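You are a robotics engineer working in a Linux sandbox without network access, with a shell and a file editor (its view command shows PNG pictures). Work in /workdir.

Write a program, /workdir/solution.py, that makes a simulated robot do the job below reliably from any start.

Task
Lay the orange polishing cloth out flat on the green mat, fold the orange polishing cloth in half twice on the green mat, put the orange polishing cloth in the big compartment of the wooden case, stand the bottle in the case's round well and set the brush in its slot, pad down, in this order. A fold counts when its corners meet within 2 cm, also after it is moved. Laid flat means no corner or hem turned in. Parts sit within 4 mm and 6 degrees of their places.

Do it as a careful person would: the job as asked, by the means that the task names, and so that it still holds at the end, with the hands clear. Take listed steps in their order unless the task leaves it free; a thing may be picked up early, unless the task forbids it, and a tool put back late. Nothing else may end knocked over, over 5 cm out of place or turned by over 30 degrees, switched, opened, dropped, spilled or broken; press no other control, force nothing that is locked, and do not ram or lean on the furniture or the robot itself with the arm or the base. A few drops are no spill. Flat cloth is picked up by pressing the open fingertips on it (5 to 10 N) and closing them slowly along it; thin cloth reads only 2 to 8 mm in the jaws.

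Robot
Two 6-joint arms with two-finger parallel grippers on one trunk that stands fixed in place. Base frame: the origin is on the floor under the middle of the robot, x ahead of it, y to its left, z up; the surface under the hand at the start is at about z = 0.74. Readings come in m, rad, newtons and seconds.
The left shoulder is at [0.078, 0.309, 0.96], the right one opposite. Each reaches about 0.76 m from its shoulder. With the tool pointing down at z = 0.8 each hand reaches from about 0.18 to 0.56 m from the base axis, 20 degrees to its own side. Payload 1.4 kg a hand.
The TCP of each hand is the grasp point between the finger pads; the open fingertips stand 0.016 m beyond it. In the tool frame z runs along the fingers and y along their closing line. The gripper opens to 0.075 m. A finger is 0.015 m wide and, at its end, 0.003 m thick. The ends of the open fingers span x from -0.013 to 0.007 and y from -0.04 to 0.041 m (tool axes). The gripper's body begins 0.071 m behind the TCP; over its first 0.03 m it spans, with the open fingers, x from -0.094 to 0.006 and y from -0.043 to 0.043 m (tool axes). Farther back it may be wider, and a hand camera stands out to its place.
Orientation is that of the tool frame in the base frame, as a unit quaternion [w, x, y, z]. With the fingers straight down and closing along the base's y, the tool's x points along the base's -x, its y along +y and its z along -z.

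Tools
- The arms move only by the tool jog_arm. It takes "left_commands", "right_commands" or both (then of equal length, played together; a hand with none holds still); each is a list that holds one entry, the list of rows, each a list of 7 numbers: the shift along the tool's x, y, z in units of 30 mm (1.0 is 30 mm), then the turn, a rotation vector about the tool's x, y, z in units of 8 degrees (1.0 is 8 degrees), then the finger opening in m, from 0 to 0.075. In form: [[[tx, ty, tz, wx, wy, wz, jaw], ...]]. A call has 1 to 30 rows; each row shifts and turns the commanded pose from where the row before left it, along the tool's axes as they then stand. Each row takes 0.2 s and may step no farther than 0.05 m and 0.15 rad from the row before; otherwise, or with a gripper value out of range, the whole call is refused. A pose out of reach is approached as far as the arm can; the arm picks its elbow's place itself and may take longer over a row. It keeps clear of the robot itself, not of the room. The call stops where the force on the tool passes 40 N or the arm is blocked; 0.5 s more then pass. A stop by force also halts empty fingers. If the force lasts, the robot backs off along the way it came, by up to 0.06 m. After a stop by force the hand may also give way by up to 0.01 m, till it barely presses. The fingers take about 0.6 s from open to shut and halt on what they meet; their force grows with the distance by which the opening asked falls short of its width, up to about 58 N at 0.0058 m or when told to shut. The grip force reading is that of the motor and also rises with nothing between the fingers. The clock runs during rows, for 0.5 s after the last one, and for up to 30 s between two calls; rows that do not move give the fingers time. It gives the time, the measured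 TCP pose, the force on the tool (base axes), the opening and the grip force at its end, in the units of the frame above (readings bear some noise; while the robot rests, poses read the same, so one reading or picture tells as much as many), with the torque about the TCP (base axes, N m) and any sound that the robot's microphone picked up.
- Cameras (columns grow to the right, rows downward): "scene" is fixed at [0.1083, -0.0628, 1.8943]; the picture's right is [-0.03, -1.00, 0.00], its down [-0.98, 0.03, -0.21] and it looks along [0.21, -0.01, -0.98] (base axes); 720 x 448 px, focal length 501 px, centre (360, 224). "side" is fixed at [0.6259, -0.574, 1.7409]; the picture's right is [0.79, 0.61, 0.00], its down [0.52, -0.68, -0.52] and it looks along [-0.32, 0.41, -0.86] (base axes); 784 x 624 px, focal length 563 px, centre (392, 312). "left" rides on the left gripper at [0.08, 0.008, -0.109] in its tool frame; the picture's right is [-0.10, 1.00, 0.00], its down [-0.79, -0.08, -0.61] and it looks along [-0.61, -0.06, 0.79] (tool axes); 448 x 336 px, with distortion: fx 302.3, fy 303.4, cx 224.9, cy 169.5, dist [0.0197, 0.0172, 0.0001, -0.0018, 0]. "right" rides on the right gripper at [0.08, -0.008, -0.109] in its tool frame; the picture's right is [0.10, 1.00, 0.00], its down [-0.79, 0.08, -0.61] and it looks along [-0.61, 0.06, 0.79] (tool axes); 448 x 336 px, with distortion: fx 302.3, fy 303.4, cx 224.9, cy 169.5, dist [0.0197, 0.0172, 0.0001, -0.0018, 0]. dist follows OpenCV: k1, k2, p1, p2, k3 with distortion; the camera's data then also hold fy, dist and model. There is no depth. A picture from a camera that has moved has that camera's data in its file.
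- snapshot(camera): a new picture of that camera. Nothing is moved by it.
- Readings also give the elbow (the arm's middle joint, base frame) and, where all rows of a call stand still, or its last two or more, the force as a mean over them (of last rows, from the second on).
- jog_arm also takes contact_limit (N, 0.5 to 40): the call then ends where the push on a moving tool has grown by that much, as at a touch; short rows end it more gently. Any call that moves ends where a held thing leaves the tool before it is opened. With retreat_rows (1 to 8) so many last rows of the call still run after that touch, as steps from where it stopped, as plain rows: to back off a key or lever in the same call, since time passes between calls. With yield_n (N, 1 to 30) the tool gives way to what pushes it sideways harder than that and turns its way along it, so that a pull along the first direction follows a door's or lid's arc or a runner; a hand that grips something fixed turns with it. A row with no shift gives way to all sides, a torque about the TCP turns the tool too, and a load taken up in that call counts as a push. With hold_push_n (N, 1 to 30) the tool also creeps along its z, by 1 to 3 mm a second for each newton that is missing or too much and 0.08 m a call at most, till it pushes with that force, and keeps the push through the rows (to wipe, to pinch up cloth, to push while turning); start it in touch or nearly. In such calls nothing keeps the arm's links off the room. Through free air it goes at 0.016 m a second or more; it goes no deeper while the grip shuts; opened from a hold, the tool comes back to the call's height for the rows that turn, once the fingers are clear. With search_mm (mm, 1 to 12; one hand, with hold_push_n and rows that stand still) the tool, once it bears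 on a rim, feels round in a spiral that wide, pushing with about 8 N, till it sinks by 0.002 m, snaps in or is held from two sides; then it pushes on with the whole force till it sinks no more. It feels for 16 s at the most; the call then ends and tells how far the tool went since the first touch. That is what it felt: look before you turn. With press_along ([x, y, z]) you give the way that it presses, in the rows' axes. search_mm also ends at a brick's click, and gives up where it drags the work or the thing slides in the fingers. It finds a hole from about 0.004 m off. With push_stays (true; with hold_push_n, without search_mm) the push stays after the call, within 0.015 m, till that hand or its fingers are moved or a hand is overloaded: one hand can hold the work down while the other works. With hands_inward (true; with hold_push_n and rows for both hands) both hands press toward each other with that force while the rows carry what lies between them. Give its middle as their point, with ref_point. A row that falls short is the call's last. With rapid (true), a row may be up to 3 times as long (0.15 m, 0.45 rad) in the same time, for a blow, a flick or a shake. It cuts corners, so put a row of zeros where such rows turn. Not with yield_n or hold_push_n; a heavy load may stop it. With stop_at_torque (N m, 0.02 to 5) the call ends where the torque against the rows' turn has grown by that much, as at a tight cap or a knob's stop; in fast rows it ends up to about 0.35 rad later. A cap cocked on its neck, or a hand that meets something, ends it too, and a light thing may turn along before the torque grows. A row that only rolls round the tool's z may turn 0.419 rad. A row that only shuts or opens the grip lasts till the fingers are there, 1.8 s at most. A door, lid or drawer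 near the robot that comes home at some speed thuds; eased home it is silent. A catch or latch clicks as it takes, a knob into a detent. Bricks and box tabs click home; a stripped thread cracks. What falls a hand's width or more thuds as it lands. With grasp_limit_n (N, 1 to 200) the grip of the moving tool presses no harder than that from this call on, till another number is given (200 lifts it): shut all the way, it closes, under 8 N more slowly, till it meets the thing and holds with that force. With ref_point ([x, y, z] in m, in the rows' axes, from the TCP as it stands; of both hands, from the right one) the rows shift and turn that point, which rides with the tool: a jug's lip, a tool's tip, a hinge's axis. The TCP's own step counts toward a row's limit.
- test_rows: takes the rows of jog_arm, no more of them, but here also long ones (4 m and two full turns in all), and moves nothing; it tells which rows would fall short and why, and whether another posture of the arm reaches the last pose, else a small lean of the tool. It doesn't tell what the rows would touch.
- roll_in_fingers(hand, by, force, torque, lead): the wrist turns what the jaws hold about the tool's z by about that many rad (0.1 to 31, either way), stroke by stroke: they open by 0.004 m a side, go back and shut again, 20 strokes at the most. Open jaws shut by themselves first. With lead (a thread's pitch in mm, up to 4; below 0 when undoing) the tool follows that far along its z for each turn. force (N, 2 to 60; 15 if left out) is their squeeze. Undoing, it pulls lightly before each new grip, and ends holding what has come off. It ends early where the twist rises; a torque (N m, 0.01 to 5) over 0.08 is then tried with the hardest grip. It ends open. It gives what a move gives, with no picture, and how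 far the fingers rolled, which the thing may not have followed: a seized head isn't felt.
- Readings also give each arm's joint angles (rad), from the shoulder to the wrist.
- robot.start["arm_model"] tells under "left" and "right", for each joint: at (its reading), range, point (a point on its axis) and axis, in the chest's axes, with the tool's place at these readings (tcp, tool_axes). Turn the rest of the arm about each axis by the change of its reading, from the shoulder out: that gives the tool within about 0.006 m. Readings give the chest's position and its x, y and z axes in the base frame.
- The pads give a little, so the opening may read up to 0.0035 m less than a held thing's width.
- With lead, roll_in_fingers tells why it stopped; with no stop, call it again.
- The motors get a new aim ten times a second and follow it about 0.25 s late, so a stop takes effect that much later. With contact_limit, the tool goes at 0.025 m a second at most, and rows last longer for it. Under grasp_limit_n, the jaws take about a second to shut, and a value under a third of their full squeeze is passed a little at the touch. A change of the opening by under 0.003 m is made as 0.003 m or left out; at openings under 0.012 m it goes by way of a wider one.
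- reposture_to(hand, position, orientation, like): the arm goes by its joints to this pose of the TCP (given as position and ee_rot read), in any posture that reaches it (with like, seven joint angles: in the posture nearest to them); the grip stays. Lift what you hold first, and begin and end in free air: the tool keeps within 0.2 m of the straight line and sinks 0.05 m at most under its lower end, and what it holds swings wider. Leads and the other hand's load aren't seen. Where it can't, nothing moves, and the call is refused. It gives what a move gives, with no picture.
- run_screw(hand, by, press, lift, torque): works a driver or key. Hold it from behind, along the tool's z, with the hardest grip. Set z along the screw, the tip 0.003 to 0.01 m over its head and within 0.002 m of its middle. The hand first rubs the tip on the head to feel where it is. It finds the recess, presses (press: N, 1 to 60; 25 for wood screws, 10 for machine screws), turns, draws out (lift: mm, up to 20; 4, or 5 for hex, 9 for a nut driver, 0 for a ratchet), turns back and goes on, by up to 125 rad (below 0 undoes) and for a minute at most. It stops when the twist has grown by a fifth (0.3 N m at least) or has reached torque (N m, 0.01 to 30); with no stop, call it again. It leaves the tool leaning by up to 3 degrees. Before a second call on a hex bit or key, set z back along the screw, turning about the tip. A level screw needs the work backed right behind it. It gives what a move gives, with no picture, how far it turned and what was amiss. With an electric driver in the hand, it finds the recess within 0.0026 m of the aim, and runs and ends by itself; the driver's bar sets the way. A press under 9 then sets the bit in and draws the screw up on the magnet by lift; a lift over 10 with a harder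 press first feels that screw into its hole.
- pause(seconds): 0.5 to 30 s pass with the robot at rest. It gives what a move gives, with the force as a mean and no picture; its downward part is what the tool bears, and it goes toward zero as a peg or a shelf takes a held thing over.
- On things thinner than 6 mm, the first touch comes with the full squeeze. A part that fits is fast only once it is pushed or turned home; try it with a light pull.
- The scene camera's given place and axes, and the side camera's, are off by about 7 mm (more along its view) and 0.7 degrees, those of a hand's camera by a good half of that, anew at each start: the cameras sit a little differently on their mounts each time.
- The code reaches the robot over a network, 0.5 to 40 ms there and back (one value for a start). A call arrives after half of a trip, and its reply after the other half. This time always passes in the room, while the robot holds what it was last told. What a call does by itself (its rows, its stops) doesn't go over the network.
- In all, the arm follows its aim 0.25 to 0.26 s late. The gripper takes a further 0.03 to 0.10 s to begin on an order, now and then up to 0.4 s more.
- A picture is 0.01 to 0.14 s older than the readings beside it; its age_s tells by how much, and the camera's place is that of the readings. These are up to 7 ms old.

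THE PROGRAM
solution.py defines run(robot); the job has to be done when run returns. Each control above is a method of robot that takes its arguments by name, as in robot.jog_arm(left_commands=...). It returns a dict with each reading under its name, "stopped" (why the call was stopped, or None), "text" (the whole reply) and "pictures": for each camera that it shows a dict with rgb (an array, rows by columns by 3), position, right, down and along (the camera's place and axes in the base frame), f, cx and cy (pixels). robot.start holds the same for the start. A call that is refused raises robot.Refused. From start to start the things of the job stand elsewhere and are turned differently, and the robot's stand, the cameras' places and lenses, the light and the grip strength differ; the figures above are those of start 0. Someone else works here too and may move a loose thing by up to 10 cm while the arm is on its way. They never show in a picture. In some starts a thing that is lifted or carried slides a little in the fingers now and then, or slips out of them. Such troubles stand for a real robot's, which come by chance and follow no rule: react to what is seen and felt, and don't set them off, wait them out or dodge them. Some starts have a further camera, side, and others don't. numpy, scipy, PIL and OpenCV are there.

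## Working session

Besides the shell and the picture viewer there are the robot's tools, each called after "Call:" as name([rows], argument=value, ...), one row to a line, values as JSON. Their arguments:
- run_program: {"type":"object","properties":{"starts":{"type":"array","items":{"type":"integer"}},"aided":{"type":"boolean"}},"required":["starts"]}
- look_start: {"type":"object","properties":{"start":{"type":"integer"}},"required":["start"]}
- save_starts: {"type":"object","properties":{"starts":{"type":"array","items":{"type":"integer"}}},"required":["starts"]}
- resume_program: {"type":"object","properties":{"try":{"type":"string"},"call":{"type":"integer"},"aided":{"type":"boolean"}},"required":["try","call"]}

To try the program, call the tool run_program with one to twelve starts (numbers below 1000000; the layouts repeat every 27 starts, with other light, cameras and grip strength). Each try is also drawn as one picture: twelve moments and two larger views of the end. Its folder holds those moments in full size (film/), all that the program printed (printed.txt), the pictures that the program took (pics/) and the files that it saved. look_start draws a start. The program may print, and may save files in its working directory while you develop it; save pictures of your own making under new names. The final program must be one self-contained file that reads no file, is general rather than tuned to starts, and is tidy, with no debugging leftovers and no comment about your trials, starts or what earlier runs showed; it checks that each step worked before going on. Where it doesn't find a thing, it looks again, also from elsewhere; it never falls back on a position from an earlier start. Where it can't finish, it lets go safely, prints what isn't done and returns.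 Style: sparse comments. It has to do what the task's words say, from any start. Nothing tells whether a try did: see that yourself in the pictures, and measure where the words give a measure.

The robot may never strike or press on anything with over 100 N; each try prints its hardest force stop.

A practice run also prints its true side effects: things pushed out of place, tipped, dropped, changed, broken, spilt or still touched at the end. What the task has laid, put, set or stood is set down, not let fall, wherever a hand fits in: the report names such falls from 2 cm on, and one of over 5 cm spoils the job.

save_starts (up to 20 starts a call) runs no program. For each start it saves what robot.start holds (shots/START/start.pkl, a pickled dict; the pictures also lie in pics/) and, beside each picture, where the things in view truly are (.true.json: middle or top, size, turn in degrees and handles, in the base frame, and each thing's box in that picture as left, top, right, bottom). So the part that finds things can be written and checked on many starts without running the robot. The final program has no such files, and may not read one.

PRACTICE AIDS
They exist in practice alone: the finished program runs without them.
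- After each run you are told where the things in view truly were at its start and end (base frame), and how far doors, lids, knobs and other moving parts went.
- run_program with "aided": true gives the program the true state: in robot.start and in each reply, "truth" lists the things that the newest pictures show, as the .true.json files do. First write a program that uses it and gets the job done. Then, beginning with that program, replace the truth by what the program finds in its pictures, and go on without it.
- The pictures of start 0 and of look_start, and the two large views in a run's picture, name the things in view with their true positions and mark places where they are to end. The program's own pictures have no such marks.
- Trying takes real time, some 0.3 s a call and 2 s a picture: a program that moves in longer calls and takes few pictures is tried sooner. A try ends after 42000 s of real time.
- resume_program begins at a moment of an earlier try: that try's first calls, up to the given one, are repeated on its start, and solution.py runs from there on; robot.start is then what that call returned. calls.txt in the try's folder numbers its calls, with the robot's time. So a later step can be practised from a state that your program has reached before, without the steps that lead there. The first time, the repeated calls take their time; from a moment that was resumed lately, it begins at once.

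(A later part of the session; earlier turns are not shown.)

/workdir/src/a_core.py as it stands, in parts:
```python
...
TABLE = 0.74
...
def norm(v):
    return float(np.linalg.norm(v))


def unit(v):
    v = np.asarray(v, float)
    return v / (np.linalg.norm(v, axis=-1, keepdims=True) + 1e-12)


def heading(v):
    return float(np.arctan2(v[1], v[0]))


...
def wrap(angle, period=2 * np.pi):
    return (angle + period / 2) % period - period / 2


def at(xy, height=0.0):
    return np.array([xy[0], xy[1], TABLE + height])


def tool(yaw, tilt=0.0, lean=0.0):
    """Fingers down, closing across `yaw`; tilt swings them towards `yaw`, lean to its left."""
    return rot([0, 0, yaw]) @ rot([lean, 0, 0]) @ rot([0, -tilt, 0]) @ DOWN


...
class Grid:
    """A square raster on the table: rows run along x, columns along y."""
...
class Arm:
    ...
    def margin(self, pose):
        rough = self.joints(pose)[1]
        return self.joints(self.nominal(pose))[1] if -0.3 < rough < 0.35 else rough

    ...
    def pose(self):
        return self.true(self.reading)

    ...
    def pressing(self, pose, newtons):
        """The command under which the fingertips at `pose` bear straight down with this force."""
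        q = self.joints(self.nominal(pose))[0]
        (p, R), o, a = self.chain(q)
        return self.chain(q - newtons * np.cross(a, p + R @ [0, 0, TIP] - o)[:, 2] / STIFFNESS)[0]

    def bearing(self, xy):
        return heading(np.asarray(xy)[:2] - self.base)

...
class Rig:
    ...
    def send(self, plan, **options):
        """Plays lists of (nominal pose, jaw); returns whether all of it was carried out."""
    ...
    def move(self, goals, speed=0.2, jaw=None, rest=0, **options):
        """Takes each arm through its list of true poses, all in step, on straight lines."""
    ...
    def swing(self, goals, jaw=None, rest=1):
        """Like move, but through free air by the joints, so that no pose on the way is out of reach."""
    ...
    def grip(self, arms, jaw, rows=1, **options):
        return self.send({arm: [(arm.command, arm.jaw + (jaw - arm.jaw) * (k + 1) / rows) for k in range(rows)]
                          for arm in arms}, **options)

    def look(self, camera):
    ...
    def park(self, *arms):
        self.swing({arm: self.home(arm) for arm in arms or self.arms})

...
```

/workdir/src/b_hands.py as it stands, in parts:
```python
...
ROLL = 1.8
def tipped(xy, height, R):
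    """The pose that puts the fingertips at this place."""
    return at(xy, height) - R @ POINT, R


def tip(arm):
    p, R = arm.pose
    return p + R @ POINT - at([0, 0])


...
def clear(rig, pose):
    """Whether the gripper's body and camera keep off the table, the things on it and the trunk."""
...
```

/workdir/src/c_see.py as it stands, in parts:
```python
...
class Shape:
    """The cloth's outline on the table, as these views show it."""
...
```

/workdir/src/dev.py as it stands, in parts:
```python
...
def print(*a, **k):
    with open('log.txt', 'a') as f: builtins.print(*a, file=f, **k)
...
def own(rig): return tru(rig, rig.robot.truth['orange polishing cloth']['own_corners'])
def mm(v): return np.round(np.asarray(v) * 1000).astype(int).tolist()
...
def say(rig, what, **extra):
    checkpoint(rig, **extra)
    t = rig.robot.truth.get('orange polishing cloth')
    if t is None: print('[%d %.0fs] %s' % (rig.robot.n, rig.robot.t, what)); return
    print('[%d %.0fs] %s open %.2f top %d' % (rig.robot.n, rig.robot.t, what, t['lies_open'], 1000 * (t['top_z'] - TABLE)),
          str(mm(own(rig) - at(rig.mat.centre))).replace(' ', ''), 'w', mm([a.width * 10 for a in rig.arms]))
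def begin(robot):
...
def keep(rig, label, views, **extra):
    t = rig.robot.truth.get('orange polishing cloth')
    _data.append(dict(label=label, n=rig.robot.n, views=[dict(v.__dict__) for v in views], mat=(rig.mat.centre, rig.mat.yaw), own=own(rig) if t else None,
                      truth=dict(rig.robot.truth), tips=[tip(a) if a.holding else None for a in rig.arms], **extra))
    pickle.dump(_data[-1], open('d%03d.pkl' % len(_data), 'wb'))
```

```bash
cd /workdir && cat src/d_spread.py src/dev.py src/exp8.py tools/build.py
```

```text
# ---------------------------------------------------------------- spreading the cloth

INSET = 0.024
SPAN = 0.203


def survey(rig, views=None):
    views = views or rig.overview()
    shape = Shape(views, Grid(rig.mat.point(0, -0.1), 0.48, 0.0015), rig.obstacles)
    keep(rig, 'survey', views)  # DEV
    return shape


def take(rig, arm, xy, inward, corner=True):
    """Pinches the cloth just inside this point of its outline, after a close look at it."""
    for attempt in range(3):
        ridge = heading(inward)
        R = pinch_tool(rig, arm, xy + inward * INSET, ridge, 0.7 if corner else 1.5)
        if R is None or not hover(rig, {arm: (xy + inward * INSET, R)}, 0.032):
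            return False
        view = rig.look(arm)
        close = Shape([view], Grid(xy, 0.09, 0.0007), rig.obstacles)
        keep(rig, 'close', [view], xy=xy, corner=corner)  # DEV
        if close.area < 0.001 or np.linalg.norm(close.ring - xy, axis=1).min() > 0.02:
            return False
        near = [c for c in close.corners if norm(c.xy - xy) < 0.015 and c.known > 0.5]
        if corner and near:
            xy, inward = near[0].xy, near[0].inward
        else:
            i = np.argmin(np.linalg.norm(close.ring - xy, axis=1))
            xy, inward = close.ring[i], close.inward[i]
        spot = xy + inward * ((INSET if corner else 0.016) + 0.004 * attempt)
        R = pinch_tool(rig, arm, spot, heading(inward), 0.7 if corner else 1.5)
        if R is None:
            return False
        ok = pinch(rig, {arm: (spot, R)})
        print('   take', arm.side, 'corner' if corner else 'edge', mm(xy - rig.mat.centre), 'cost %.1f' % near[0].cost if near else '-', 'miss', mm(np.linalg.norm(_data[-1]['own'][:, :2] - xy, axis=1).min()), 'turn %.1f tilt %.2f' % (wrap(heading(inward) - facing(R)), np.arccos(-R[2, 2])), ok, arm.width)  # DEV
        if ok:
            arm.body = wrap(heading(inward) - facing(R))
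            return True
        let_go(rig, [arm])
    return False


def trail(rig, arm, length=0.33):
    """Lets the cloth hang from one hand and draws it out on the table towards the other arm."""
    mat, s = rig.mat, arm.sign
    start = mat.point(-0.10, -0.12 * s + (s < 0) * 0.04)
    start[1] = np.clip(start[1], -0.16, 0.06)
    along = unit([0.42, 0.9 * s])
    yaw = heading(-along) - arm.body
    end = start + along * (length + 0.04)
    here = tip(arm)
    carry(rig, {arm: [[*(here[:2] + start) / 2, length - 0.05, yaw], [*start, length + 0.03, yaw]]}, rest=2)
    carry(rig, {arm: [[*end, 0.04, yaw]]}, speed=0.15, least=0.45)


def lay(rig, span, start, end, depth, inward):
    """Lets the cloth hang between both hands and draws it down on the mat from `start` to `end`."""
    mat = rig.mat
    middle = np.clip(-mat.centre[1], -0.045, 0.045)
    sense = np.sign(end - start)

    def line(x, height, span):
        return {arm: [[*mat.point(x, middle + arm.sign * span / 2), height, -arm.sign * inward - arm.body]]
                for arm in rig.arms}

    now = norm((tip(rig.left) - tip(rig.right))[:2])
    carry(rig, line(start + 0.05 * sense, depth + 0.02, min(now, span)), least=0.4)
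    carry(rig, line(start, depth + 0.01, span), least=0.4, rest=2)
    say(rig, '  hang %.3f' % norm(tip(rig.left) - tip(rig.right)))  # DEV
    carry(rig, line(end, 0.012, span), speed=0.15, least=0.4)


def release(rig, arm):
    let_go(rig, [arm])
    rig.park(arm)


def spread(rig):
    mat = rig.mat
    shape = survey(rig)
    holder = rig.right
    for c in shape.corners:
        if take(rig, holder, c.xy, c.inward):
            break
    else:
        raise Failed("no hold")
    folded = False
    trail(rig, holder)
    for _ in range(6):
        free = rig.other(holder)
        shape = survey(rig)
        grip = tip(holder)[:2]
        far = np.linalg.norm(shape.ring - grip, axis=1)
        say(rig, '%s %s far %.3f' % (holder.side, 'folded' if folded else 'trail', far.max()))  # DEV
        print('   corners', [(mm(c.xy - mat.centre), mm(norm(c.xy - grip)), round(c.cost, 1), mm(c.lengths), 'T' if np.linalg.norm(own(rig)[:, :2] - c.xy, axis=1).min() < 0.01 else '') for c in shape.corners[:3]])  # DEV
        if folded:
            options = [c for c in shape.corners if abs(norm(c.xy - grip) - 0.225) < 0.03 and c.cost < 12
                       and max(u @ unit(grip - c.xy) for u in c.sides) > 0.96 and c.xy[0] < grip[0] - 0.1]
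            if options and take(rig, free, options[0].xy, options[0].inward):
                lay(rig, SPAN, 0.17, -0.11, 0.24, np.pi / 4)
                let_go(rig, rig.arms)
                rig.park()
                survey(rig)
                say(rig, 'square')
                return
            rig.park(free)
            trail(rig, holder)
            folded = False
            continue
        tail = int(np.argmax(far))
        if far[tail] > 0.305:
            i = min(((tail + k) % len(far) for k in (-75, 75)), key=lambda i: norm(shape.ring[i] - free.base))
            ok, loose = take(rig, free, shape.ring[i], shape.inward[i], False), free
        else:
            options = [c for c in shape.corners if norm(c.xy - grip) > far[tail] - 0.04]
            xy, inward = (options[0].xy, options[0].inward) if options else (shape.ring[tail], shape.inward[tail])
            ok, loose = take(rig, free, xy, inward), holder
        if not ok:
            rig.park(free)
            trail(rig, holder, min(0.33, far[tail] + 0.01))
            continue
        lay(rig, norm((tip(free) - tip(holder))[:2]) + 0.015, -0.17, 0.09, 0.22, np.pi / 2)
        release(rig, loose)
        holder, folded = rig.other(loose), True


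# ---- DEV
import pickle, base64, time as _time
np.set_printoptions(precision=3, suppress=True, linewidth=170)
import builtins
def print(*a, **k):
    with open('log.txt', 'a') as f: builtins.print(*a, file=f, **k)
class Spy:
    def __init__(s, robot):
        s.r = robot; s.start = robot.start; s.Refused = robot.Refused; s.truth = {}; s.n = 0; s.t = 0
        s.note(robot.start)
    def note(s, r):
        for x in r.get('truth', []): s.truth[x['name']] = x
        s.t = r.get('time', s.t)
    def __getattr__(s, k):
        def f(**kw):
            r = getattr(s.r, k)(**kw); s.n += 1; s.note(r)
            if k == 'jog_arm':
                for l in r['text'].split('\n'):
                    if 'out of reach' in l: print('   !', s.n, l[:170])
                if r['stopped'] and 'contact_limit' not in kw: print('   ! stopped', s.n, r['stopped'])
            return r
        return f
def tru(rig, P):
    P = np.array(P, float); m = np.array(rig.robot.truth['green mat']['top'])
    P[..., :2] = (P[..., :2] - m[:2]) @ rig.mat.R[:2, :2].T + rig.mat.centre
    return P
def own(rig): return tru(rig, rig.robot.truth['orange polishing cloth']['own_corners'])
def mm(v): return np.round(np.asarray(v) * 1000).astype(int).tolist()
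_states = {}
def checkpoint(rig, **extra):
    _states[rig.robot.n] = dict(mat=(rig.mat.centre, rig.mat.yaw), fixed=rig.fixed, wood=rig.wood, obstacles=rig.obstacles, extra=extra, truth=dict(rig.robot.truth),
        arms=[(a.error, a.command, a.jaw, a.holding, a.body) for a in rig.arms])
    pickle.dump(_states, open('state.pkl', 'wb'))
def say(rig, what, **extra):
    checkpoint(rig, **extra)
    t = rig.robot.truth.get('orange polishing cloth')
    if t is None: print('[%d %.0fs] %s' % (rig.robot.n, rig.robot.t, what)); return
    print('[%d %.0fs] %s open %.2f top %d' % (rig.robot.n, rig.robot.t, what, t['lies_open'], 1000 * (t['top_z'] - TABLE)),
          str(mm(own(rig) - at(rig.mat.centre))).replace(' ', ''), 'w', mm([a.width * 10 for a in rig.arms]))
def begin(robot):
    rig = Rig(Spy(robot))
    if RESUME:
        n, s = pickle.loads(base64.b64decode(RESUME))
        rig.mat = Mat(*s['mat']); rig.fixed = s['fixed']; rig.robot.n = n
        rig.robot.truth = {**s['truth'], **rig.robot.truth}
        for a, z in zip(rig.arms, s['arms']): a.error, a.command, a.jaw, a.holding, a.body = z
        rig.wood, rig.obstacles = s['wood'], s['obstacles']
        rig.extra = s['extra']
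    else:
        rig.calibrate(); say(rig, 'cal')
    return rig
def run(robot):
    try: main(robot)
    except Exception:
        import traceback; print('EXC', traceback.format_exc().strip().split('\n')[-1], [(f.name, f.lineno) for f in traceback.extract_tb(__import__('sys').exc_info()[2])][1:-2])
_data = []
def keep(rig, label, views, **extra):
    t = rig.robot.truth.get('orange polishing cloth')
    _data.append(dict(label=label, n=rig.robot.n, views=[dict(v.__dict__) for v in views], mat=(rig.mat.centre, rig.mat.yaw), own=own(rig) if t else None,
                      truth=dict(rig.robot.truth), tips=[tip(a) if a.holding else None for a in rig.arms], **extra))
    pickle.dump(_data[-1], open('d%03d.pkl' % len(_data), 'wb'))
def main(robot):
    rig = begin(robot)
    rig.obstacles = [(rig.mat.point(-0.04, 0.365), np.array([0.0975, 0.1675]), 0.035)]
    spread(rig)
import sys,pickle,base64,glob
# build.py part part ... [@run:n]
res='None';parts=[]
for a in sys.argv[1:]:
    if a[0]=='@':
        d,n=a[1:].split(':');n=int(n)
        res=repr(base64.b64encode(pickle.dumps((n,pickle.load(open(f'/workdir/runs/{d}/state.pkl','rb'))[n]))))
    else: parts.append(a)
s=''.join(open(f'/workdir/src/{p}.py').read() for p in parts)
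if 'dev' in parts: s+='\nRESUME = '+res+'\n'
compile(s,'solution.py','exec')
open('/workdir/solution.py','w').write(s)
```

View /workdir/start0/pics/000_side.png

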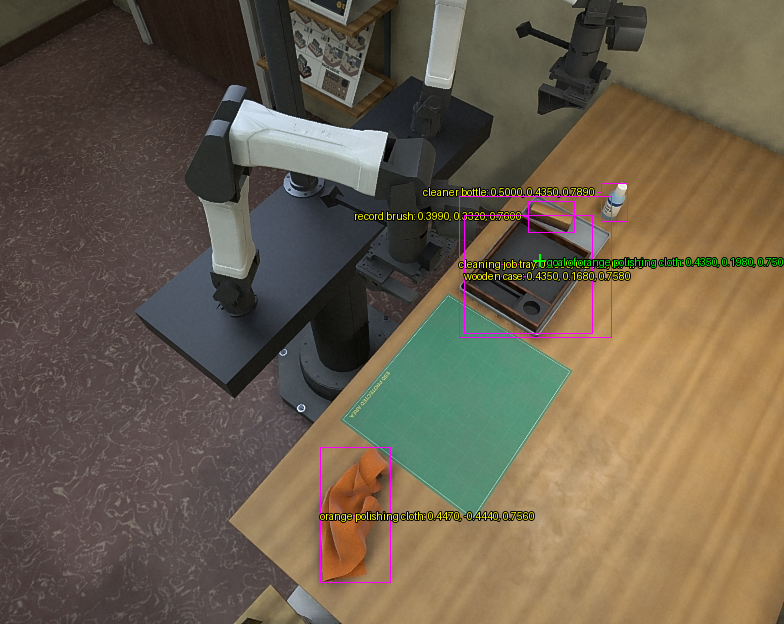

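```bash
cd /workdir && for d in runs/017*; do echo == $d; cat $d/log.txt | cut -c1-200; done; ls runs/017_start1; cat tools/seq.py
```

```text
== runs/017_start1
[37 44s] cal open 0.27 top 53 [[-101,-222,1],[-44,-287,1],[70,-305,1],[-61,-375,1]] w [749, 749]
   take right corner [73, -305] cost 4.8 miss 3 turn -3.1 tilt 0.40 True 0.0016
[49 64s] right trail far 0.292 open 0.38 top 51 [[-140,48,1],[28,-24,1],[64,-190,47],[-16,-23,1]] w [749, 16]
   corners [([-141, 47], 295, np.float64(6.3), [34, 58], 'T'), ([-1, 58], 237, np.float64(10.1), [58, 34], ''), ([61, -5], 167, np.float64(12.0), [42, 162], '')]
   take left corner [-141, 49] cost 6.5 miss 2 turn 0.0 tilt 0.30 True 0.0016
[57 79s]   hang 0.292 open 0.25 top 245 [[-172,216,234],[-139,46,68],[-170,-120,230],[-142,44,67]] w [16, 16]
[63 87s] left folded far 0.313 open 0.48 top 24 [[85,213,19],[-67,43,1],[88,-128,15],[-84,46,1]] w [16, 296]
   corners [([-83, 45], 229, np.float64(1.8), [210, 130], 'T'), ([2, 133], 107, np.float64(23.8), [130, 34], ''), ([97, -121], 316, np.float64(41.3), [34, 34], '')]
   take right corner [-85, 46] cost 14.9 miss 2 turn 0.0 tilt 0.30 False 0.0
   take right corner [-80, 45] - miss 11 turn 0.0 tilt 0.40 True 0.0016
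[79 111s]   hang 0.200 open 0.14 top 274 [[154,153,242],[150,157,65],[151,-84,50],[141,-75,252]] w [16, 16]
[85 120s] square open 0.90 top 24 [[-130,170,10],[117,122,1],[20,-65,1],[-162,-76,1]] w [296, 296]
== runs/017_start12
[37 46s] cal open 0.25 top 53 [[-56,-160,1],[-60,-242,1],[-8,-356,1],[-19,-248,1]] w [750, 750]
   take right corner [-70, -399] cost 4.2 miss 75 turn -3.1 tilt 0.00 True 0.0018
[49 63s] right trail far 0.277 open 0.29 top 59 [[-86,-29,1],[-24,-109,1],[20,-275,4],[-4,-186,3]] w [750, 18]
   corners [([-86, -28], 280, np.float64(2.9), [58, 90], 'T'), ([20, -273], 36, np.float64(6.1), [34, 34], 'T'), ([-99, -85], 241, np.float64(14.5), [114, 58], '')]
   take left corner [-86, -28] cost 2.5 miss 1 turn 0.0 tilt 0.10 True 0.0018
[57 77s]   hang 0.269 open 0.14 top 247 [[-174,168,236],[-164,21,45],[-155,-180,189],[-164,-56,123]] w [18, 18]
[63 85s] left folded far 0.332 open 0.66 top 23 [[86,166,21],[-97,18,9],[43,-187,2],[-8,-54,1]] w [18, 297]
   corners [([44, -186], 331, np.float64(4.3), [82, 34], 'T'), ([-96, 16], 224, np.float64(8.1), [226, 58], 'T'), ([61, 133], 30, np.float64(15.3), [34, 34], '')]
[68 94s] left trail far 0.289 open 0.39 top 57 [[58,236,57],[-85,65,9],[-54,-53,1],[-57,43,1]] w [18, 297]
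   corners [([-84, 64], 206, np.float64(9.0), [74, 66], 'T'), ([-53, -51], 288, np.float64(11.2), [34, 66], 'T'), ([21, -63], 280, np.float64(16.3), [98, 34], '')]
   take right corner [-52, -54] cost 1.0 miss 2 turn 0.0 tilt 0.00 True 0.0018
[76 109s]   hang 0.288 open 0.19 top 247 [[-171,176,237],[-182,-38,106],[-180,-160,228],[-175,1,62]] w [18, 18]
[82 118s] right folded far 0.301 open 0.51 top 26 [[94,180,16],[-36,-30,11],[77,-159,14],[-79,10,2]] w [297, 18]
   corners [([-80, 10], 225, np.float64(2.0), [186, 234], 'T'), ([91, -156], 19, np.float64(13.3), [50, 42], ''), ([95, 171], 308, np.float64(29.1), [226, 170], 'T')]
   take left corner [-80, 8] cost 16.2 miss 3 turn 0.0 tilt 0.40 False 0.0
   take left corner [-73, 6] - miss 15 turn 0.0 tilt 0.50 False 0.0
   take left corner [-64, 3] - miss 27 turn 0.0 tilt 0.55 False 0.0
[111 164s] right trail far 0.283 open 0.35 top 49 [[-43,6,3],[-88,-135,6],[46,-292,42],[-38,-130,1]] w [300, 18]
   corners [([-88, -137], 194, np.float64(4.4), [66, 34], 'T'), ([5, -37], 236, np.float64(21.6), [34, 74], ''), ([-47, 1], 287, np.float64(22.9), [66, 42], 'T')]
   take left corner [-45, 6] cost 32.6 miss 1 turn 0.0 tilt 0.00 True 0.0021
[119 178s]   hang 0.286 open 0.27 top 252 [[-173,169,232],[-225,2,121],[-182,-158,227],[-206,15,75]] w [21, 18]
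[125 187s] left folded far 0.316 open 0.55 top 34 [[84,166,20],[-34,11,12],[92,-170,5],[-82,14,1]] w [21, 297]
   corners [([-82, 15], 217, np.float64(2.3), [106, 130], 'T'), ([95, -172], 322, np.float64(17.1), [34, 42], 'T'), ([-10, -63], 235, np.float64(17.6), [90, 34], '')]
   ! 126 right hand out of reach, approached as far as the arm can: row 14 (row 14: the arm would meet the other arm; short by 0.007 m and 0.0 rad)
== runs/017_start17
[37 46s] cal open 0.28 top 52 [[-15,-243,1],[23,-321,1],[75,-412,1],[41,-324,1]] w [750, 750]
   take right corner [66, -312] cost 10.3 miss 28 turn -3.1 tilt 0.20 False 0.0
   take right corner [60, -315] - miss 27 turn -3.1 tilt 0.10 True 0.0016
[57 82s] right trail far 0.210 open 0.41 top 55 [[-22,-106,1],[-65,-60,1],[-3,-34,3],[52,-268,29]] w [750, 16]
   corners [([50, -24], 198, np.float64(4.6), [50, 98], ''), ([-83, -59], 213, np.float64(4.6), [66, 42], ''), ([-96, -124], 180, np.float64(10.6), [130, 66], '')]
[62 90s] right trail far 0.242 open 0.47 top 56 [[-14,-21,1],[-127,43,1],[-65,71,1],[0,-164,25]] w [750, 16]
   corners [([0, 92], 214, np.float64(1.5), [114, 194], ''), ([-160, 60], 246, np.float64(7.1), [58, 34], ''), ([-159, 2], 206, np.float64(25.8), [50, 42], '')]
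   take left corner [10, 94] cost 1.3 miss 79 turn -3.0 tilt 0.35 True 0.0018
[70 104s]   hang 0.214 open 0.23 top 249 [[-159,-66,89],[-151,145,113],[-173,150,178],[-182,-93,210]] w [18, 16]
[76 113s] left folded far 0.271 open 0.64 top 36 [[-51,-74,1],[-35,158,1],[61,159,3],[74,-89,2]] w [18, 297]
   corners [([-66, -74], 274, np.float64(2.2), [138, 226], ''), ([111, -85], 238, np.float64(5.2), [242, 34], ''), ([-32, 171], 124, np.float64(14.2), [42, 90], '')]
[81 122s] left trail far 0.269 open 0.37 top 59 [[-11,-28,1],[-11,164,12],[84,218,1],[-52,12,13]] w [18, 297]
   corners [([-98, 60], 227, np.float64(2.0), [82, 58], ''), ([87, 211], 36, np.float64(13.4), [34, 66], 'T'), ([-41, 197], 100, np.float64(17.4), [50, 34], '')]
   take right corner [-23, -42] cost 53.1 miss 19 turn 0.0 tilt 0.05 True 0.0021
[89 135s]   hang 0.267 open 0.20 top 256 [[-157,-105,227],[-172,103,122],[-157,151,173],[-184,-57,186]] w [18, 21]
[95 143s] right folded far 0.278 open 0.38 top 41 [[101,-100,12],[-9,113,2],[53,152,1],[16,-53,1]] w [299, 21]
   corners [([-22, 112], 227, np.float64(3.0), [82, 122], ''), ([-19, -26], 124, np.float64(6.7), [42, 42], ''), ([3, -48], 94, np.float64(26.6), [34, 34], '')]
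   take left corner [-20, 107] cost 2.0 miss 12 turn 0.0 tilt 0.25 False 0.0
   take left corner [-17, 106] - miss 14 turn 0.0 tilt 0.30 False 0.0
   take left corner [-17, 107] - miss 14 turn 0.0 tilt 0.35 False 0.0
[124 197s] right trail far 0.310 open 0.45 top 62 [[64,-239,39],[-49,-30,4],[-47,74,3],[-64,-167,1]] w [299, 21]
   corners [([-48, 75], 314, np.float64(2.3), [98, 82], 'T'), ([44, -189], 35, np.float64(6.1), [122, 34], ''), ([-57, -167], 123, np.float64(9.4), [58, 34], 'T')]
   take left edge [-76, 5] - miss 45 turn 0.0 tilt 0.25 False 0.0
   take left edge [-71, 3] - miss 40 turn 0.0 tilt 0.30 True 0.0018
[140 227s]   hang 0.251 open 0.18 top 255 [[-162,-98,216],[-144,65,66],[-147,214,177],[-177,67,121]] w [18, 21]
== runs/017_start2
[37 46s] cal open 0.23 top 53 [[-54,-141,1],[-9,-211,1],[72,-283,1],[-25,-169,36]] w [749, 749]
   take right corner [-51, -132] cost 7.8 miss 9 turn 0.0 tilt 0.00 True 0.0019
[50 72s] right trail far 0.282 open 0.42 top 50 [[67,-315,39],[40,-164,1],[-119,-47,5],[23,-118,1]] w [749, 19]
   corners [([-119, -49], 284, np.float64(1.5), [50, 82], 'T'), ([98, -175], 108, np.float64(12.0), [50, 58], ''), ([-128, -102], 252, np.float64(14.3), [162, 58], '')]
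   take left corner [-118, -47] cost 2.0 miss 1 turn 0.0 tilt 0.25 True 0.0017
[58 86s]   hang 0.271 open 0.19 top 242 [[-167,-174,215],[-159,-14,76],[-175,163,240],[-170,12,94]] w [17, 19]
[64 95s] left folded far 0.314 open 0.46 top 28 [[119,-178,2],[-54,-18,1],[81,161,28],[-32,12,1]] w [17, 298]
   corners [([-52, -18], 210, np.float64(4.4), [178, 98], 'T'), ([5, 52], 120, np.float64(22.1), [98, 34], ''), ([106, -90], 229, np.float64(51.5), [82, 34], '')]
   take right corner [-41, -16] - miss 14 turn 0.0 tilt 0.55 True 0.0012
[72 111s]   hang 0.189 open 0.13 top 272 [[138,-95,42],[136,-88,240],[146,108,249],[138,66,106]] w [17, 12]
[78 119s] square open 0.84 top 24 [[89,-148,1],[-157,-105,1],[-131,105,12],[83,88,1]] w [298, 302]
== runs/017_start21
[37 44s] cal open 0.26 top 51 [[-92,-168,1],[-90,-254,1],[-19,-360,1],[-39,-237,1]] w [752, 752]
   take right corner [-82, -172] cost 6.9 miss 10 turn 0.0 tilt 0.00 True 0.002
[50 67s] right trail far 0.287 open 0.39 top 56 [[79,-211,56],[-27,-61,1],[-76,39,1],[41,-42,16]] w [752, 16]
   corners [([-76, 40], 290, np.float64(2.4), [82, 82], 'T'), ([-33, -181], 96, np.float64(4.1), [82, 42], ''), ([36, -62], 156, np.float64(16.9), [34, 34], '')]
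   take left corner [-80, 25] - miss 15 turn -0.2 tilt 0.55 True 0.0016
[58 82s]   hang 0.275 open 0.14 top 245 [[-146,-92,241],[-155,47,61],[-183,206,245],[-149,22,79]] w [16, 16]
[64 91s] left folded far 0.300 open 0.52 top 21 [[114,-92,3],[-71,52,1],[75,208,21],[-44,28,1]] w [16, 296]
   corners [([-67, 58], 198, np.float64(10.3), [34, 42], 'T'), ([96, 207], 26, np.float64(14.4), [34, 266], ''), ([110, -102], 286, np.float64(19.1), [34, 34], '')]
[71 107s] left trail far 0.303 open 0.43 top 63 [[2,-67,2],[-11,96,2],[58,254,63],[-25,72,1]] w [16, 328]
   corners [([-91, 52], 233, np.float64(9.0), [74, 42], ''), ([63, 197], 36, np.float64(11.1), [34, 170], ''), ([14, -78], 314, np.float64(34.1), [66, 130], '')]
   take right corner [3, -62] - miss 4 turn 0.1 tilt 0.55 True 0.0016
[79 122s]   hang 0.289 open 0.19 top 246 [[-174,-119,234],[-172,43,69],[-175,215,243],[-167,26,83]] w [16, 16]
[85 131s] right folded far 0.296 open 0.53 top 26 [[82,-115,14],[-66,51,1],[96,213,25],[-41,32,2]] w [296, 16]
   corners [([101, 203], 302, np.float64(12.7), [42, 266], ''), ([-59, 51], 210, np.float64(16.2), [50, 122], 'T'), ([98, -107], 12, np.float64(23.4), [170, 34], '')]
[90 140s] right trail far 0.288 open 0.53 top 62 [[57,-233,52],[-100,-82,1],[37,87,18],[-1,-78,1]] w [296, 16]
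   corners [([46, 75], 293, np.float64(10.4), [34, 146], ''), ([-92, -81], 202, np.float64(19.8), [50, 74], 'T'), ([31, -320], 105, np.float64(84.8), [146, 34], '')]
[95 148s] right trail far 0.290 open 0.46 top 63 [[44,-205,53],[-71,-61,1],[10,117,18],[-21,-51,1]] w [296, 16]
   corners [([22, 105], 294, np.float64(10.0), [34, 154], ''), ([-33, -160], 80, np.float64(27.4), [98, 34], ''), ([-7, -257], 85, np.float64(65.3), [34, 34], '')]
== runs/017_start8
[37 47s] cal open 0.35 top 49 [[15,-226,1],[44,-301,1],[135,-421,1],[-51,-340,1]] w [750, 750]
   take right corner [-51, -341] cost 2.6 miss 2 turn 0.0 tilt 0.00 False 0.0
   take right corner [-55, -336] - miss 11 turn 0.0 tilt 0.00 True 0.0015
[58 78s] right trail far 0.244 open 0.40 top 52 [[60,-49,2],[-65,-33,0],[28,-41,1],[69,-234,38]] w [750, 15]
   corners [([-103, -34], 244, np.float64(7.1), [82, 42], ''), ([63, -56], 165, np.float64(25.9), [34, 114], 'T'), ([6, -237], 51, np.float64(40.7), [34, 34], '')]
   take left corner [-97, -33] cost 14.5 miss 32 turn 0.0 tilt 0.40 True 0.0015
[66 94s]   hang 0.235 open 0.24 top 242 [[-149,23,38],[-148,182,143],[-136,112,115],[-157,-86,223]] w [15, 15]
[72 103s] left folded far 0.262 open 0.60 top 33 [[-110,32,1],[45,133,4],[7,98,1],[88,-100,1]] w [15, 304]
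   corners [([-110, 32], 238, np.float64(6.3), [162, 34], 'T'), ([75, -106], 267, np.float64(8.8), [66, 34], ''), ([108, -41], 202, np.float64(28.7), [34, 66], '')]
[77 112s] left trail far 0.236 open 0.32 top 48 [[9,18,1],[47,174,1],[21,120,10],[-81,34,3]] w [15, 304]
   corners [([-89, 41], 237, np.float64(3.8), [34, 58], ''), ([-82, 107], 185, np.float64(4.3), [34, 50], ''), ([8, 18], 215, np.float64(4.4), [42, 82], 'T')]
   take right corner [-86, 43] - miss 11 turn 0.0 tilt 0.25 True 0.0012
[85 132s]   hang 0.231 open 0.19 top 240 [[-130,72,14],[-170,167,142],[-159,66,140],[-148,-99,187]] w [15, 9]
[91 142s] right folded far 0.251 open 0.61 top 31 [[-126,64,1],[23,150,1],[27,66,2],[54,-86,1]] w [295, 9]
   corners [([-126, 64], 254, np.float64(2.4), [202, 74], 'T'), ([25, 166], 246, np.float64(7.9), [50, 50], ''), ([115, 127], 201, np.float64(13.1), [34, 98], '')]
   take left corner [-128, 64] cost 1.2 miss 2 turn 0.0 tilt 0.20 True 0.0015
[99 156s]   hang 0.199 open 0.18 top 266 [[144,158,250],[150,129,59],[117,-62,106],[171,-44,202]] w [15, 9]
[105 164s] square open 0.83 top 29 [[-124,166,11],[122,134,1],[73,-112,1],[-119,-39,8]] w [298, 301]
calls.txt
d001.pkl
d002.pkl
d003.pkl
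d004.pkl
d005.pkl
d006.pkl
d007.pkl
d008.pkl
film
film.png
log.txt
pics
printed.txt
solution.py
state.pkl
from drawshape import *
# seq.py run-glob [label] : one row per run
ims=[];cols=int(os.environ.get('COLS',7));W=int(os.environ.get('W',190))
for d in sys.argv[2:]:
    row=[]
    for f in sorted(glob.glob(d+'/d0*.pkl')):
        r=pickle.load(open(f,'rb'))
        if r['label']!=sys.argv[1]: continue
        vs=[mkview(v) for v in r['views']];m=Mat(*r['mat'])
        ob=[(m.point(-0.04, 0.365), np.array([0.0975, 0.1675]), 0.035)]
        if r['label']=='close': sh=Shape(vs,Grid(r['xy'],0.09,0.0007),ob);half=None
        else: sh=Shape(vs,Grid(m.point(0,-0.1),0.48,0.0015),ob);half=0.2
        row.append(draw(sh,vs[0],r['own'],d.split('start')[-1]+':%d'%r['n'],W,3,half))
    row=row[-cols:]
    ims+=row+[np.zeros((W,W,3),np.uint8)]*(cols-len(row))
tile(ims,'/workdir/view/t.png',cols,W,W)
```

```bash
cd /workdir && cat > src/exp9.py <<'EOF'
def main(robot):
    rig = begin(robot)
    rng = np.random.default_rng(SEED)
    rig.look('scene')
    for arm, ci in ORDER:
        arm = getattr(rig, arm)
        for k in range(N):
            P = own(rig)
            xy = P[ci, :2]
            inward = unit(unit(P[(ci + 1) % 4, :2] - xy) + unit(P[ci - 1, :2] - xy))
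            gap = rng.choice([0.024, 0.034, 0.046]); extra = rng.choice([0.006, 0.013]); push = rng.choice([4, 7, 11])
            rows = rng.choice([1, 4, 8]); tilt = rng.choice([0, 0.2, 0.4]); turn = rng.choice([0, 0, 0.78, -0.78])
            def orient(inward):
                yaw = heading(inward) + turn
                out = arm.bearing(xy)
                if abs(wrap(yaw - out)) > ROLL: yaw += np.pi
                for t in np.arange(tilt, 0.7, 0.05):
                    R = tool(yaw, t * np.sign(np.cos(yaw - out)))
                    if arm.margin(tipped(xy + inward * 0.03, 0.03, R)) > 0.1 and clear(rig, tipped(xy + inward * 0.03, 0, R)): return R, t
                return tool(yaw, 0), 0
            R, t = orient(inward)
            sight = R @ unit([-0.36, 0, 1])
            cam = at(xy + inward * 0.01) - sight * 0.21
            rig.swing({arm: (cam - R @ arm.lens, R)}, jaw=gap)
            view = rig.look(arm)
            P = own(rig); xy = P[ci, :2]
            close = Shape([view], Grid(xy, 0.09, 0.0007), rig.obstacles)
            keep(rig, 'close', [view], xy=xy, corner=True)
            near = [c for c in close.corners if norm(c.xy - xy) < 0.012]
            if near: inward = near[0].inward
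            R, t = orient(inward)
            spot = xy + inward * ((gap / 2 + extra) if turn == 0 else (gap / 2 + extra * 0.7) * 1.41)
            rig.move({arm: [tipped(spot, h, R) for h in (0.04, 0.008)]}, speed=0.12)
            rig.send({arm: [(arm.pressing(tipped(spot, 0, R), f), gap) for f in np.linspace(0, push, 5)]})
            lean, off, f = np.degrees(arm.pose[1][2, 1]), tip(arm) - [*spot, 0], arm.force[2]
            if k < 5: keep(rig, 'press', [rig.look(arm)])
            rig.grip([arm], 0, rows=rows)
            w0 = arm.width; lean2 = np.degrees(arm.pose[1][2, 1])
            if k < 5: keep(rig, 'press', [rig.look(arm)])
            rig.move({arm: tipped(spot, 0.03, R)}, speed=0.1)
            w = arm.width
            print('T %s c%d gap %d ex %d push %d rows %d tilt %.2f turn %.1f | z %d cost %.1f lean %.1f %.1f off %s f %.1f | w %d %d' % (arm.side[0], ci, gap * 1000, extra * 1000, push, rows, t, turn, 1000 * (P[ci, 2] - TABLE), near[0].cost if near else -1, lean, lean2, mm(off), f, w0 * 1e4, w * 1e4))
            back = np.clip(norm(xy - P[(ci + 2) % 4, :2]) * -1 + 0.355, 0, 0.012)
            rig.move({arm: tipped(spot - inward * back, 0.004, R)}, speed=0.1)
            rig.grip([arm], gap + 0.006, rows=2)
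            rig.move({arm: tipped(spot - inward * back, 0.05, R)}, speed=0.15)
        rig.park(arm)
        rig.look('scene')
        say(rig, 'end')
SEED = 1; N = 14; ORDER = [('right', 3), ('left', 0), ('left', 1)]
EOF
python3 tools/build.py a_core b_hands c_see d_spread dev exp9 @017_start1:85
```

```text
(no output)
```

Call:
resume_program(try="runs/017_start1", call=85, aided=true)

```text
start 1: the program ran to its end; ended at 625 s after 417 calls; force stops 3, the hardest at 42 N; side effects: care cloth on the floor; picture: runs/018_start1/film.png
truly, at the start (base frame, m): orange polishing cloth middle [0.497, -0.466, 0.757], its own corners [[0.425, -0.378, 0.741], [0.483, -0.442, 0.741], [0.597, -0.46, 0.741], [0.466, -0.53, 0.741]], 27% lying open; green mat top [0.525, -0.155, 0.74], turned -90.0 degrees; big compartment of the wooden case top [0.485, 0.198, 0.75], turned -90.0 degrees; cleaner bottle middle [0.554, 0.421, 0.789], turned 162.0 degrees; record brush middle [0.449, 0.332, 0.76], turned -81.0 degrees; cleaning job tray middle [0.485, 0.21, 0.747], turned -90.0 degrees; wooden case middle [0.485, 0.168, 0.758], turned -90.0 degrees
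truly, at the end (base frame, m): orange polishing cloth middle [0.355, -0.232, 0.009], its own corners [[0.468, -0.135, 0.001], [0.408, -0.145, 0.006], [0.354, -0.379, 0.001], [0.311, -0.285, 0.001]], 37% lying open; green mat top [0.525, -0.155, 0.74], turned -90.0 degrees; big compartment of the wooden case top [0.507, 0.263, 0.75], turned -90.0 degrees; cleaner bottle middle [0.561, 0.456, 0.789], turned -133.0 degrees; record brush middle [0.462, 0.374, 0.76], turned -86.0 degrees; cleaning job tray middle [0.503, 0.262, 0.747], turned -90.0 degrees; wooden case middle [0.507, 0.233, 0.758], turned -90.0 degrees
truly, parts that move: channel one fader slides from 0 (shut) to 70 (open) mm: 0 at the start, 0 to 0 on the way, 0 at the end; channel two fader slides from 0 (shut) to 70 (open) mm: 8 at the start, 8 to 8 on the way, 8 at the end; channel three fader slides from 0 (shut) to 70 (open) mm: 4 at the start, 4 to 4 on the way, 4 at the end; channel four fader slides from 0 (shut) to 70 (open) mm: 0 at the start, 0 to 0 on the way, 0 at the end
```

```bash
cd /workdir && cat runs/018_start1/log.txt | cut -c1-170
```

```text
   ! stopped 92 stopped in row 6 (right hand): the held thing left the tool; the commanded pose is now the measured one
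T r c3 gap 34 ex 13 push 11 rows 8 tilt 0.00 turn 0.0 | z 1 cost 25.0 lean 0.2 0.4 off [0, -2, 0] f 11.5 | w 0 0
T r c3 gap 46 ex 13 push 4 rows 1 tilt 0.40 turn 0.0 | z 1 cost 11.0 lean 0.2 -0.1 off [5, 2, 2] f 5.4 | w 20 20
T r c3 gap 24 ex 13 push 4 rows 4 tilt 0.20 turn 0.8 | z -3 cost 18.0 lean 0.2 -0.0 off [1, 0, 1] f 7.4 | w 11 11
   ! stopped 126 stopped in row 5 (right hand): the held thing left the tool; the commanded pose is now the measured one
T r c3 gap 24 ex 6 push 11 rows 8 tilt 0.40 turn 0.8 | z -7 cost 18.3 lean -0.3 -0.6 off [2, 0, 1] f 16.6 | w 20 20
T r c3 gap 46 ex 6 push 7 rows 8 tilt 0.00 turn 0.0 | z -60 cost -1.0 lean 0.0 -0.3 off [-5, -1, 1] f 8.5 | w 16 16
T r c3 gap 24 ex 6 push 11 rows 1 tilt 0.20 turn 0.0 | z -87 cost -1.0 lean -0.4 -0.6 off [-5, -3, 1] f 13.3 | w 0 0
T r c3 gap 46 ex 6 push 7 rows 1 tilt 0.00 turn -0.8 | z -110 cost -1.0 lean -0.7 -0.1 off [-3, -4, 1] f 8.3 | w 16 16
T r c3 gap 24 ex 6 push 7 rows 4 tilt 0.00 turn -0.8 | z -131 cost -1.0 lean -0.8 -0.4 off [-5, -4, 1] f 9.6 | w 0 0
T r c3 gap 46 ex 13 push 4 rows 8 tilt 0.00 turn 0.8 | z -739 cost -1.0 lean 0.1 -0.0 off [-4, -3, 0] f 4.6 | w 0 0
T r c3 gap 46 ex 6 push 11 rows 1 tilt 0.00 turn -0.8 | z -739 cost -1.0 lean -0.7 -0.1 off [-2, -4, -1] f 11.8 | w 0 0
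T r c3 gap 34 ex 13 push 4 rows 1 tilt 0.20 turn 0.8 | z -739 cost -1.0 lean -0.4 0.0 off [-4, -3, 0] f 7.6 | w 0 0
T r c3 gap 34 ex 13 push 7 rows 4 tilt 0.40 turn -0.8 | z -739 cost -1.0 lean -0.9 -0.1 off [-4, -3, 1] f 11.1 | w 0 0
   ! 210 right hand out of reach, approached as far as the arm can: row 5 (row 5: the arm would meet the robot's body; short by 0.004 m and 0.017 rad)
T r c3 gap 34 ex 6 push 11 rows 4 tilt 0.40 turn 0.0 | z -739 cost -1.0 lean -2.1 -2.3 off [-36, -3, -14] f 0.5 | w 0 0
T r c3 gap 34 ex 6 push 7 rows 4 tilt 0.40 turn -0.8 | z -739 cost -1.0 lean -0.3 -0.2 off [-1, 1, 1] f 10.4 | w 0 0
[226 300s] end open 0.37 top -711 [[-57,20,-739],[-117,11,-734],[-172,-223,-739],[-215,-129,-739]] w [296, 402]
T l c0 gap 24 ex 13 push 11 rows 1 tilt 0.50 turn -0.8 | z -739 cost -1.0 lean 0.2 0.3 off [-4, 2, -3] f 11.3 | w 0 0
T l c0 gap 34 ex 13 push 11 rows 4 tilt 0.50 turn -0.8 | z -739 cost -1.0 lean 0.3 0.3 off [-5, 4, -2] f 11.4 | w 0 0
   ! 251 left hand out of reach, approached as far as the arm can: row 1 (row 1: joint 4 at its end (1 is at the shoulder); short by 0.011 m and 0.017 rad)
   ! 256 left hand out of reach, approached as far as the arm can: row 1 (row 1: the arm can't take that pose from this posture; short by 0.021 m and 0.0 rad)
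T l c0 gap 24 ex 6 push 7 rows 8 tilt 0.00 turn 0.8 | z -739 cost -1.0 lean -2.9 -1.1 off [-60, 83, -1] f 8.8 | w 0 0
   ! 257 left hand out of reach, approached as far as the arm can: row 1 (row 1: the arm can't take that pose from this posture; short by 0.019 m and 0.0 rad)
   ! 259 left hand out of reach, approached as far as the arm can: row 1 (row 1: the arm can't take that pose from this posture; short by 0.025 m and 0.017 rad)
T l c0 gap 46 ex 13 push 11 rows 1 tilt 0.50 turn -0.8 | z -739 cost -1.0 lean -0.1 -0.2 off [2, -10, -4] f 19.6 | w 0 0
T l c0 gap 34 ex 6 push 7 rows 1 tilt 0.50 turn -0.8 | z -739 cost -1.0 lean -1.4 -0.0 off [-2, -13, -2] f 16.6 | w 0 0
   ! 284 left hand out of reach, approached as far as the arm can: row 1 (row 1: joint 4 at its end (1 is at the shoulder); short by 0.018 m and 0.035 rad)
   ! 287 left hand out of reach, approached as far as the arm can: row 1 (row 1: joint 4 at its end (1 is at the shoulder); short by 0.006 m and 0.0 rad)
T l c0 gap 46 ex 13 push 11 rows 8 tilt 0.00 turn 0.0 | z -739 cost -1.0 lean 1.0 1.1 off [-38, 66, -5] f 21.6 | w 0 0
   ! 288 left hand out of reach, approached as far as the arm can: row 1 (row 1: joint 4 at its end (1 is at the shoulder); short by 0.019 m and 0.0 rad)
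   ! 290 left hand out of reach, approached as far as the arm can: row 1 (row 1: joint 4 at its end (1 is at the shoulder); short by 0.023 m and 0.017 rad)
   ! 293 left hand out of reach, approached as far as the arm can: row 1 (row 1: joint 4 at its end (1 is at the shoulder); short by 0.013 m and 0.017 rad)
   ! 296 left hand out of reach, approached as far as the arm can: row 1 (row 1: joint 4 at its end (1 is at the shoulder); short by 0.005 m and 0.0 rad)
T l c0 gap 34 ex 6 push 11 rows 1 tilt 0.00 turn 0.8 | z -739 cost -1.0 lean -1.9 -1.9 off [-68, 66, -11] f 26.4 | w 0 0
   ! 297 left hand out of reach, approached as far as the arm can: row 1 (row 1: joint 4 at its end (1 is at the shoulder); short by 0.019 m and 0.0 rad)
   ! 299 left hand out of reach, approached as far as the arm can: row 1 (row 1: joint 4 at its end (1 is at the shoulder); short by 0.026 m and 0.017 rad)
   ! 302 left hand out of reach, approached as far as the arm can: row 1 (row 1: joint 4 at its end (1 is at the shoulder); short by 0.024 m and 0.035 rad)
   ! 305 left hand out of reach, approached as far as the arm can: row 1 (row 1: joint 4 at its end (1 is at the shoulder); short by 0.007 m and 0.0 rad)
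T l c0 gap 24 ex 13 push 7 rows 8 tilt 0.00 turn 0.0 | z -739 cost -1.0 lean 2.8 2.4 off [-63, 69, -12] f 29.2 | w 0 0
   ! 306 left hand out of reach, approached as far as the arm can: row 1 (row 1: joint 4 at its end (1 is at the shoulder); short by 0.016 m and 0.0 rad)
   ! 308 left hand out of reach, approached as far as the arm can: row 1 (row 1: joint 4 at its end (1 is at the shoulder); short by 0.025 m and 0.017 rad)
   ! stopped 312 stopped in row 3 (left hand): the force on the tool passed its limit at 42 N (the readings are from after the stop); the commanded pose is now the measur
T l c0 gap 34 ex 6 push 11 rows 4 tilt 0.50 turn -0.8 | z -739 cost -1.0 lean 19.0 17.8 off [-47, 84, 7] f 1.4 | w 0 0
   ! 320 left hand out of reach, approached as far as the arm can: row 1 (row 1: joint 4 at its end (1 is at the shoulder); short by 0.009 m and 0.017 rad)
   ! 323 left hand out of reach, approached as far as the arm can: row 1 (row 1: the arm can't take that pose from this posture; short by 0.013 m and 0.017 rad)
T l c0 gap 46 ex 13 push 11 rows 1 tilt 0.00 turn 0.0 | z -739 cost -1.0 lean 6.8 2.3 off [-59, 83, 0] f 17.7 | w 0 0
   ! 324 left hand out of reach, approached as far as the arm can: row 1 (row 1: the arm can't take that pose from this posture; short by 0.017 m and 0.017 rad)
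   ! 326 left hand out of reach, approached as far as the arm can: row 1 (row 1: the arm can't take that pose from this posture; short by 0.026 m and 0.017 rad)
   ! 329 left hand out of reach, approached as far as the arm can: row 1 (row 1: joint 4 at its end (1 is at the shoulder); short by 0.014 m and 0.017 rad)
   ! 332 left hand out of reach, approached as far as the arm can: row 1 (row 1: joint 4 at its end (1 is at the shoulder); short by 0.005 m and 0.0 rad)
T l c0 gap 34 ex 13 push 11 rows 4 tilt 0.00 turn 0.8 | z -739 cost -1.0 lean 1.3 -1.3 off [-45, 68, -6] f 25.7 | w 0 0
   ! 333 left hand out of reach, approached as far as the arm can: row 1 (row 1: joint 4 at its end (1 is at the shoulder); short by 0.019 m and 0.0 rad)
   ! 335 left hand out of reach, approached as far as the arm can: row 1 (row 1: joint 4 at its end (1 is at the shoulder); short by 0.028 m and 0.0 rad)
   ! stopped 339 stopped in row 5 (left hand): the force on the tool passed its limit at 42 N (the readings are from after the stop); the commanded pose is now the measur
T l c0 gap 46 ex 6 push 7 rows 8 tilt 0.50 turn -0.8 | z -739 cost -1.0 lean 6.5 5.6 off [-99, 64, -1] f 1.2 | w 0 0
   ! 347 left hand out of reach, approached as far as the arm can: row 1 (row 1: joint 4 at its end (1 is at the shoulder); short by 0.013 m and 0.017 rad)
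   ! 350 left hand out of reach, approached as far as the arm can: row 1 (row 1: the arm can't take that pose from this posture; short by 0.016 m and 0.0 rad)
T l c0 gap 46 ex 13 push 7 rows 8 tilt 0.00 turn 0.8 | z -739 cost -1.0 lean -4.1 -0.4 off [-51, 110, 1] f 12.5 | w 0 0
   ! 351 left hand out of reach, approached as far as the arm can: row 1 (row 1: the arm can't take that pose from this posture; short by 0.017 m and 0.017 rad)
   ! 353 left hand out of reach, approached as far as the arm can: row 1 (row 1: the arm can't take that pose from this posture; short by 0.029 m and 0.035 rad)
   ! 356 left hand out of reach, approached as far as the arm can: row 1 (row 1: joint 4 at its end (1 is at the shoulder); short by 0.012 m and 0.017 rad)
   ! 359 left hand out of reach, approached as far as the arm can: row 1 (row 1: the arm can't take that pose from this posture; short by 0.018 m and 0.017 rad)
T l c0 gap 24 ex 6 push 11 rows 8 tilt 0.00 turn 0.0 | z -739 cost -1.0 lean 4.7 2.5 off [-80, 61, -3] f 24.8 | w 0 0
   ! 360 left hand out of reach, approached as far as the arm can: row 1 (row 1: the arm can't take that pose from this posture; short by 0.019 m and 0.017 rad)
   ! 362 left hand out of reach, approached as far as the arm can: row 1 (row 1: the arm can't take that pose from this posture; short by 0.026 m and 0.017 rad)
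[364 470s] end open 0.37 top -711 [[-57,20,-739],[-117,11,-734],[-172,-223,-739],[-215,-129,-739]] w [296, 402]
   ! stopped 365 stopped in row 18 (left hand): the force on the tool passed its limit at 40 N (the readings are from after the stop); the commanded pose is now the measu
T l c1 gap 46 ex 13 push 4 rows 1 tilt 0.60 turn -0.8 | z -734 cost -1.0 lean -0.2 0.1 off [1, 3, 1] f 4.0 | w 0 0
T l c1 gap 34 ex 6 push 4 rows 4 tilt 0.50 turn 0.0 | z -734 cost -1.0 lean -0.2 0.1 off [-2, 1, -1] f 4.3 | w 0 0
T l c1 gap 24 ex 13 push 11 rows 1 tilt 0.50 turn 0.0 | z -734 cost -1.0 lean -0.2 -0.0 off [-4, 3, -2] f 11.1 | w 0 0
T l c1 gap 34 ex 6 push 7 rows 1 tilt 0.50 turn 0.0 | z -734 cost -1.0 lean -0.1 0.1 off [-4, 2, -1] f 7.5 | w 0 0
T l c1 gap 34 ex 6 push 7 rows 4 tilt 0.50 turn 0.0 | z -734 cost -1.0 lean -0.2 0.0 off [-3, 1, -1] f 6.2 | w 0 0
T l c1 gap 24 ex 13 push 7 rows 4 tilt 0.50 turn 0.0 | z -734 cost -1.0 lean -0.3 0.2 off [-2, 0, -1] f 7.3 | w 0 0
   ! 431 left hand out of reach, approached as far as the arm can: row 4 (row 4: the arm is stretched; short by 0.003 m and 0.0 rad)
T l c1 gap 46 ex 13 push 4 rows 4 tilt 0.60 turn -0.8 | z -734 cost -1.0 lean -0.7 0.3 off [-2, 4, 0] f 6.4 | w 0 0
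T l c1 gap 24 ex 6 push 11 rows 4 tilt 0.50 turn 0.0 | z -734 cost -1.0 lean 0.2 0.2 off [-4, 2, -3] f 11.8 | w 0 0
T l c1 gap 46 ex 13 push 4 rows 1 tilt 0.50 turn 0.0 | z -734 cost -1.0 lean 0.2 0.2 off [-3, 2, -1] f 6.3 | w 0 0
T l c1 gap 24 ex 6 push 11 rows 1 tilt 0.60 turn -0.8 | z -734 cost -1.0 lean -0.5 0.1 off [-2, 4, -3] f 12.3 | w 0 0
T l c1 gap 24 ex 13 push 11 rows 1 tilt 0.50 turn 0.0 | z -734 cost -1.0 lean 0.2 0.3 off [-5, 3, -2] f 12.4 | w 0 0
T l c1 gap 24 ex 6 push 7 rows 4 tilt 0.50 turn 0.0 | z -734 cost -1.0 lean 0.3 0.2 off [-4, 1, -1] f 7.4 | w 0 0
T l c1 gap 24 ex 13 push 7 rows 8 tilt 0.65 turn 0.8 | z -734 cost -1.0 lean 0.7 0.4 off [-4, 1, -1] f 7.9 | w 0 0
T l c1 gap 34 ex 6 push 4 rows 4 tilt 0.50 turn 0.0 | z -734 cost -1.0 lean 0.2 0.2 off [-4, 1, -1] f 6.1 | w 0 0
[502 625s] end open 0.37 top -711 [[-57,20,-739],[-117,11,-734],[-172,-223,-739],[-215,-129,-739]] w [398, 402]
```

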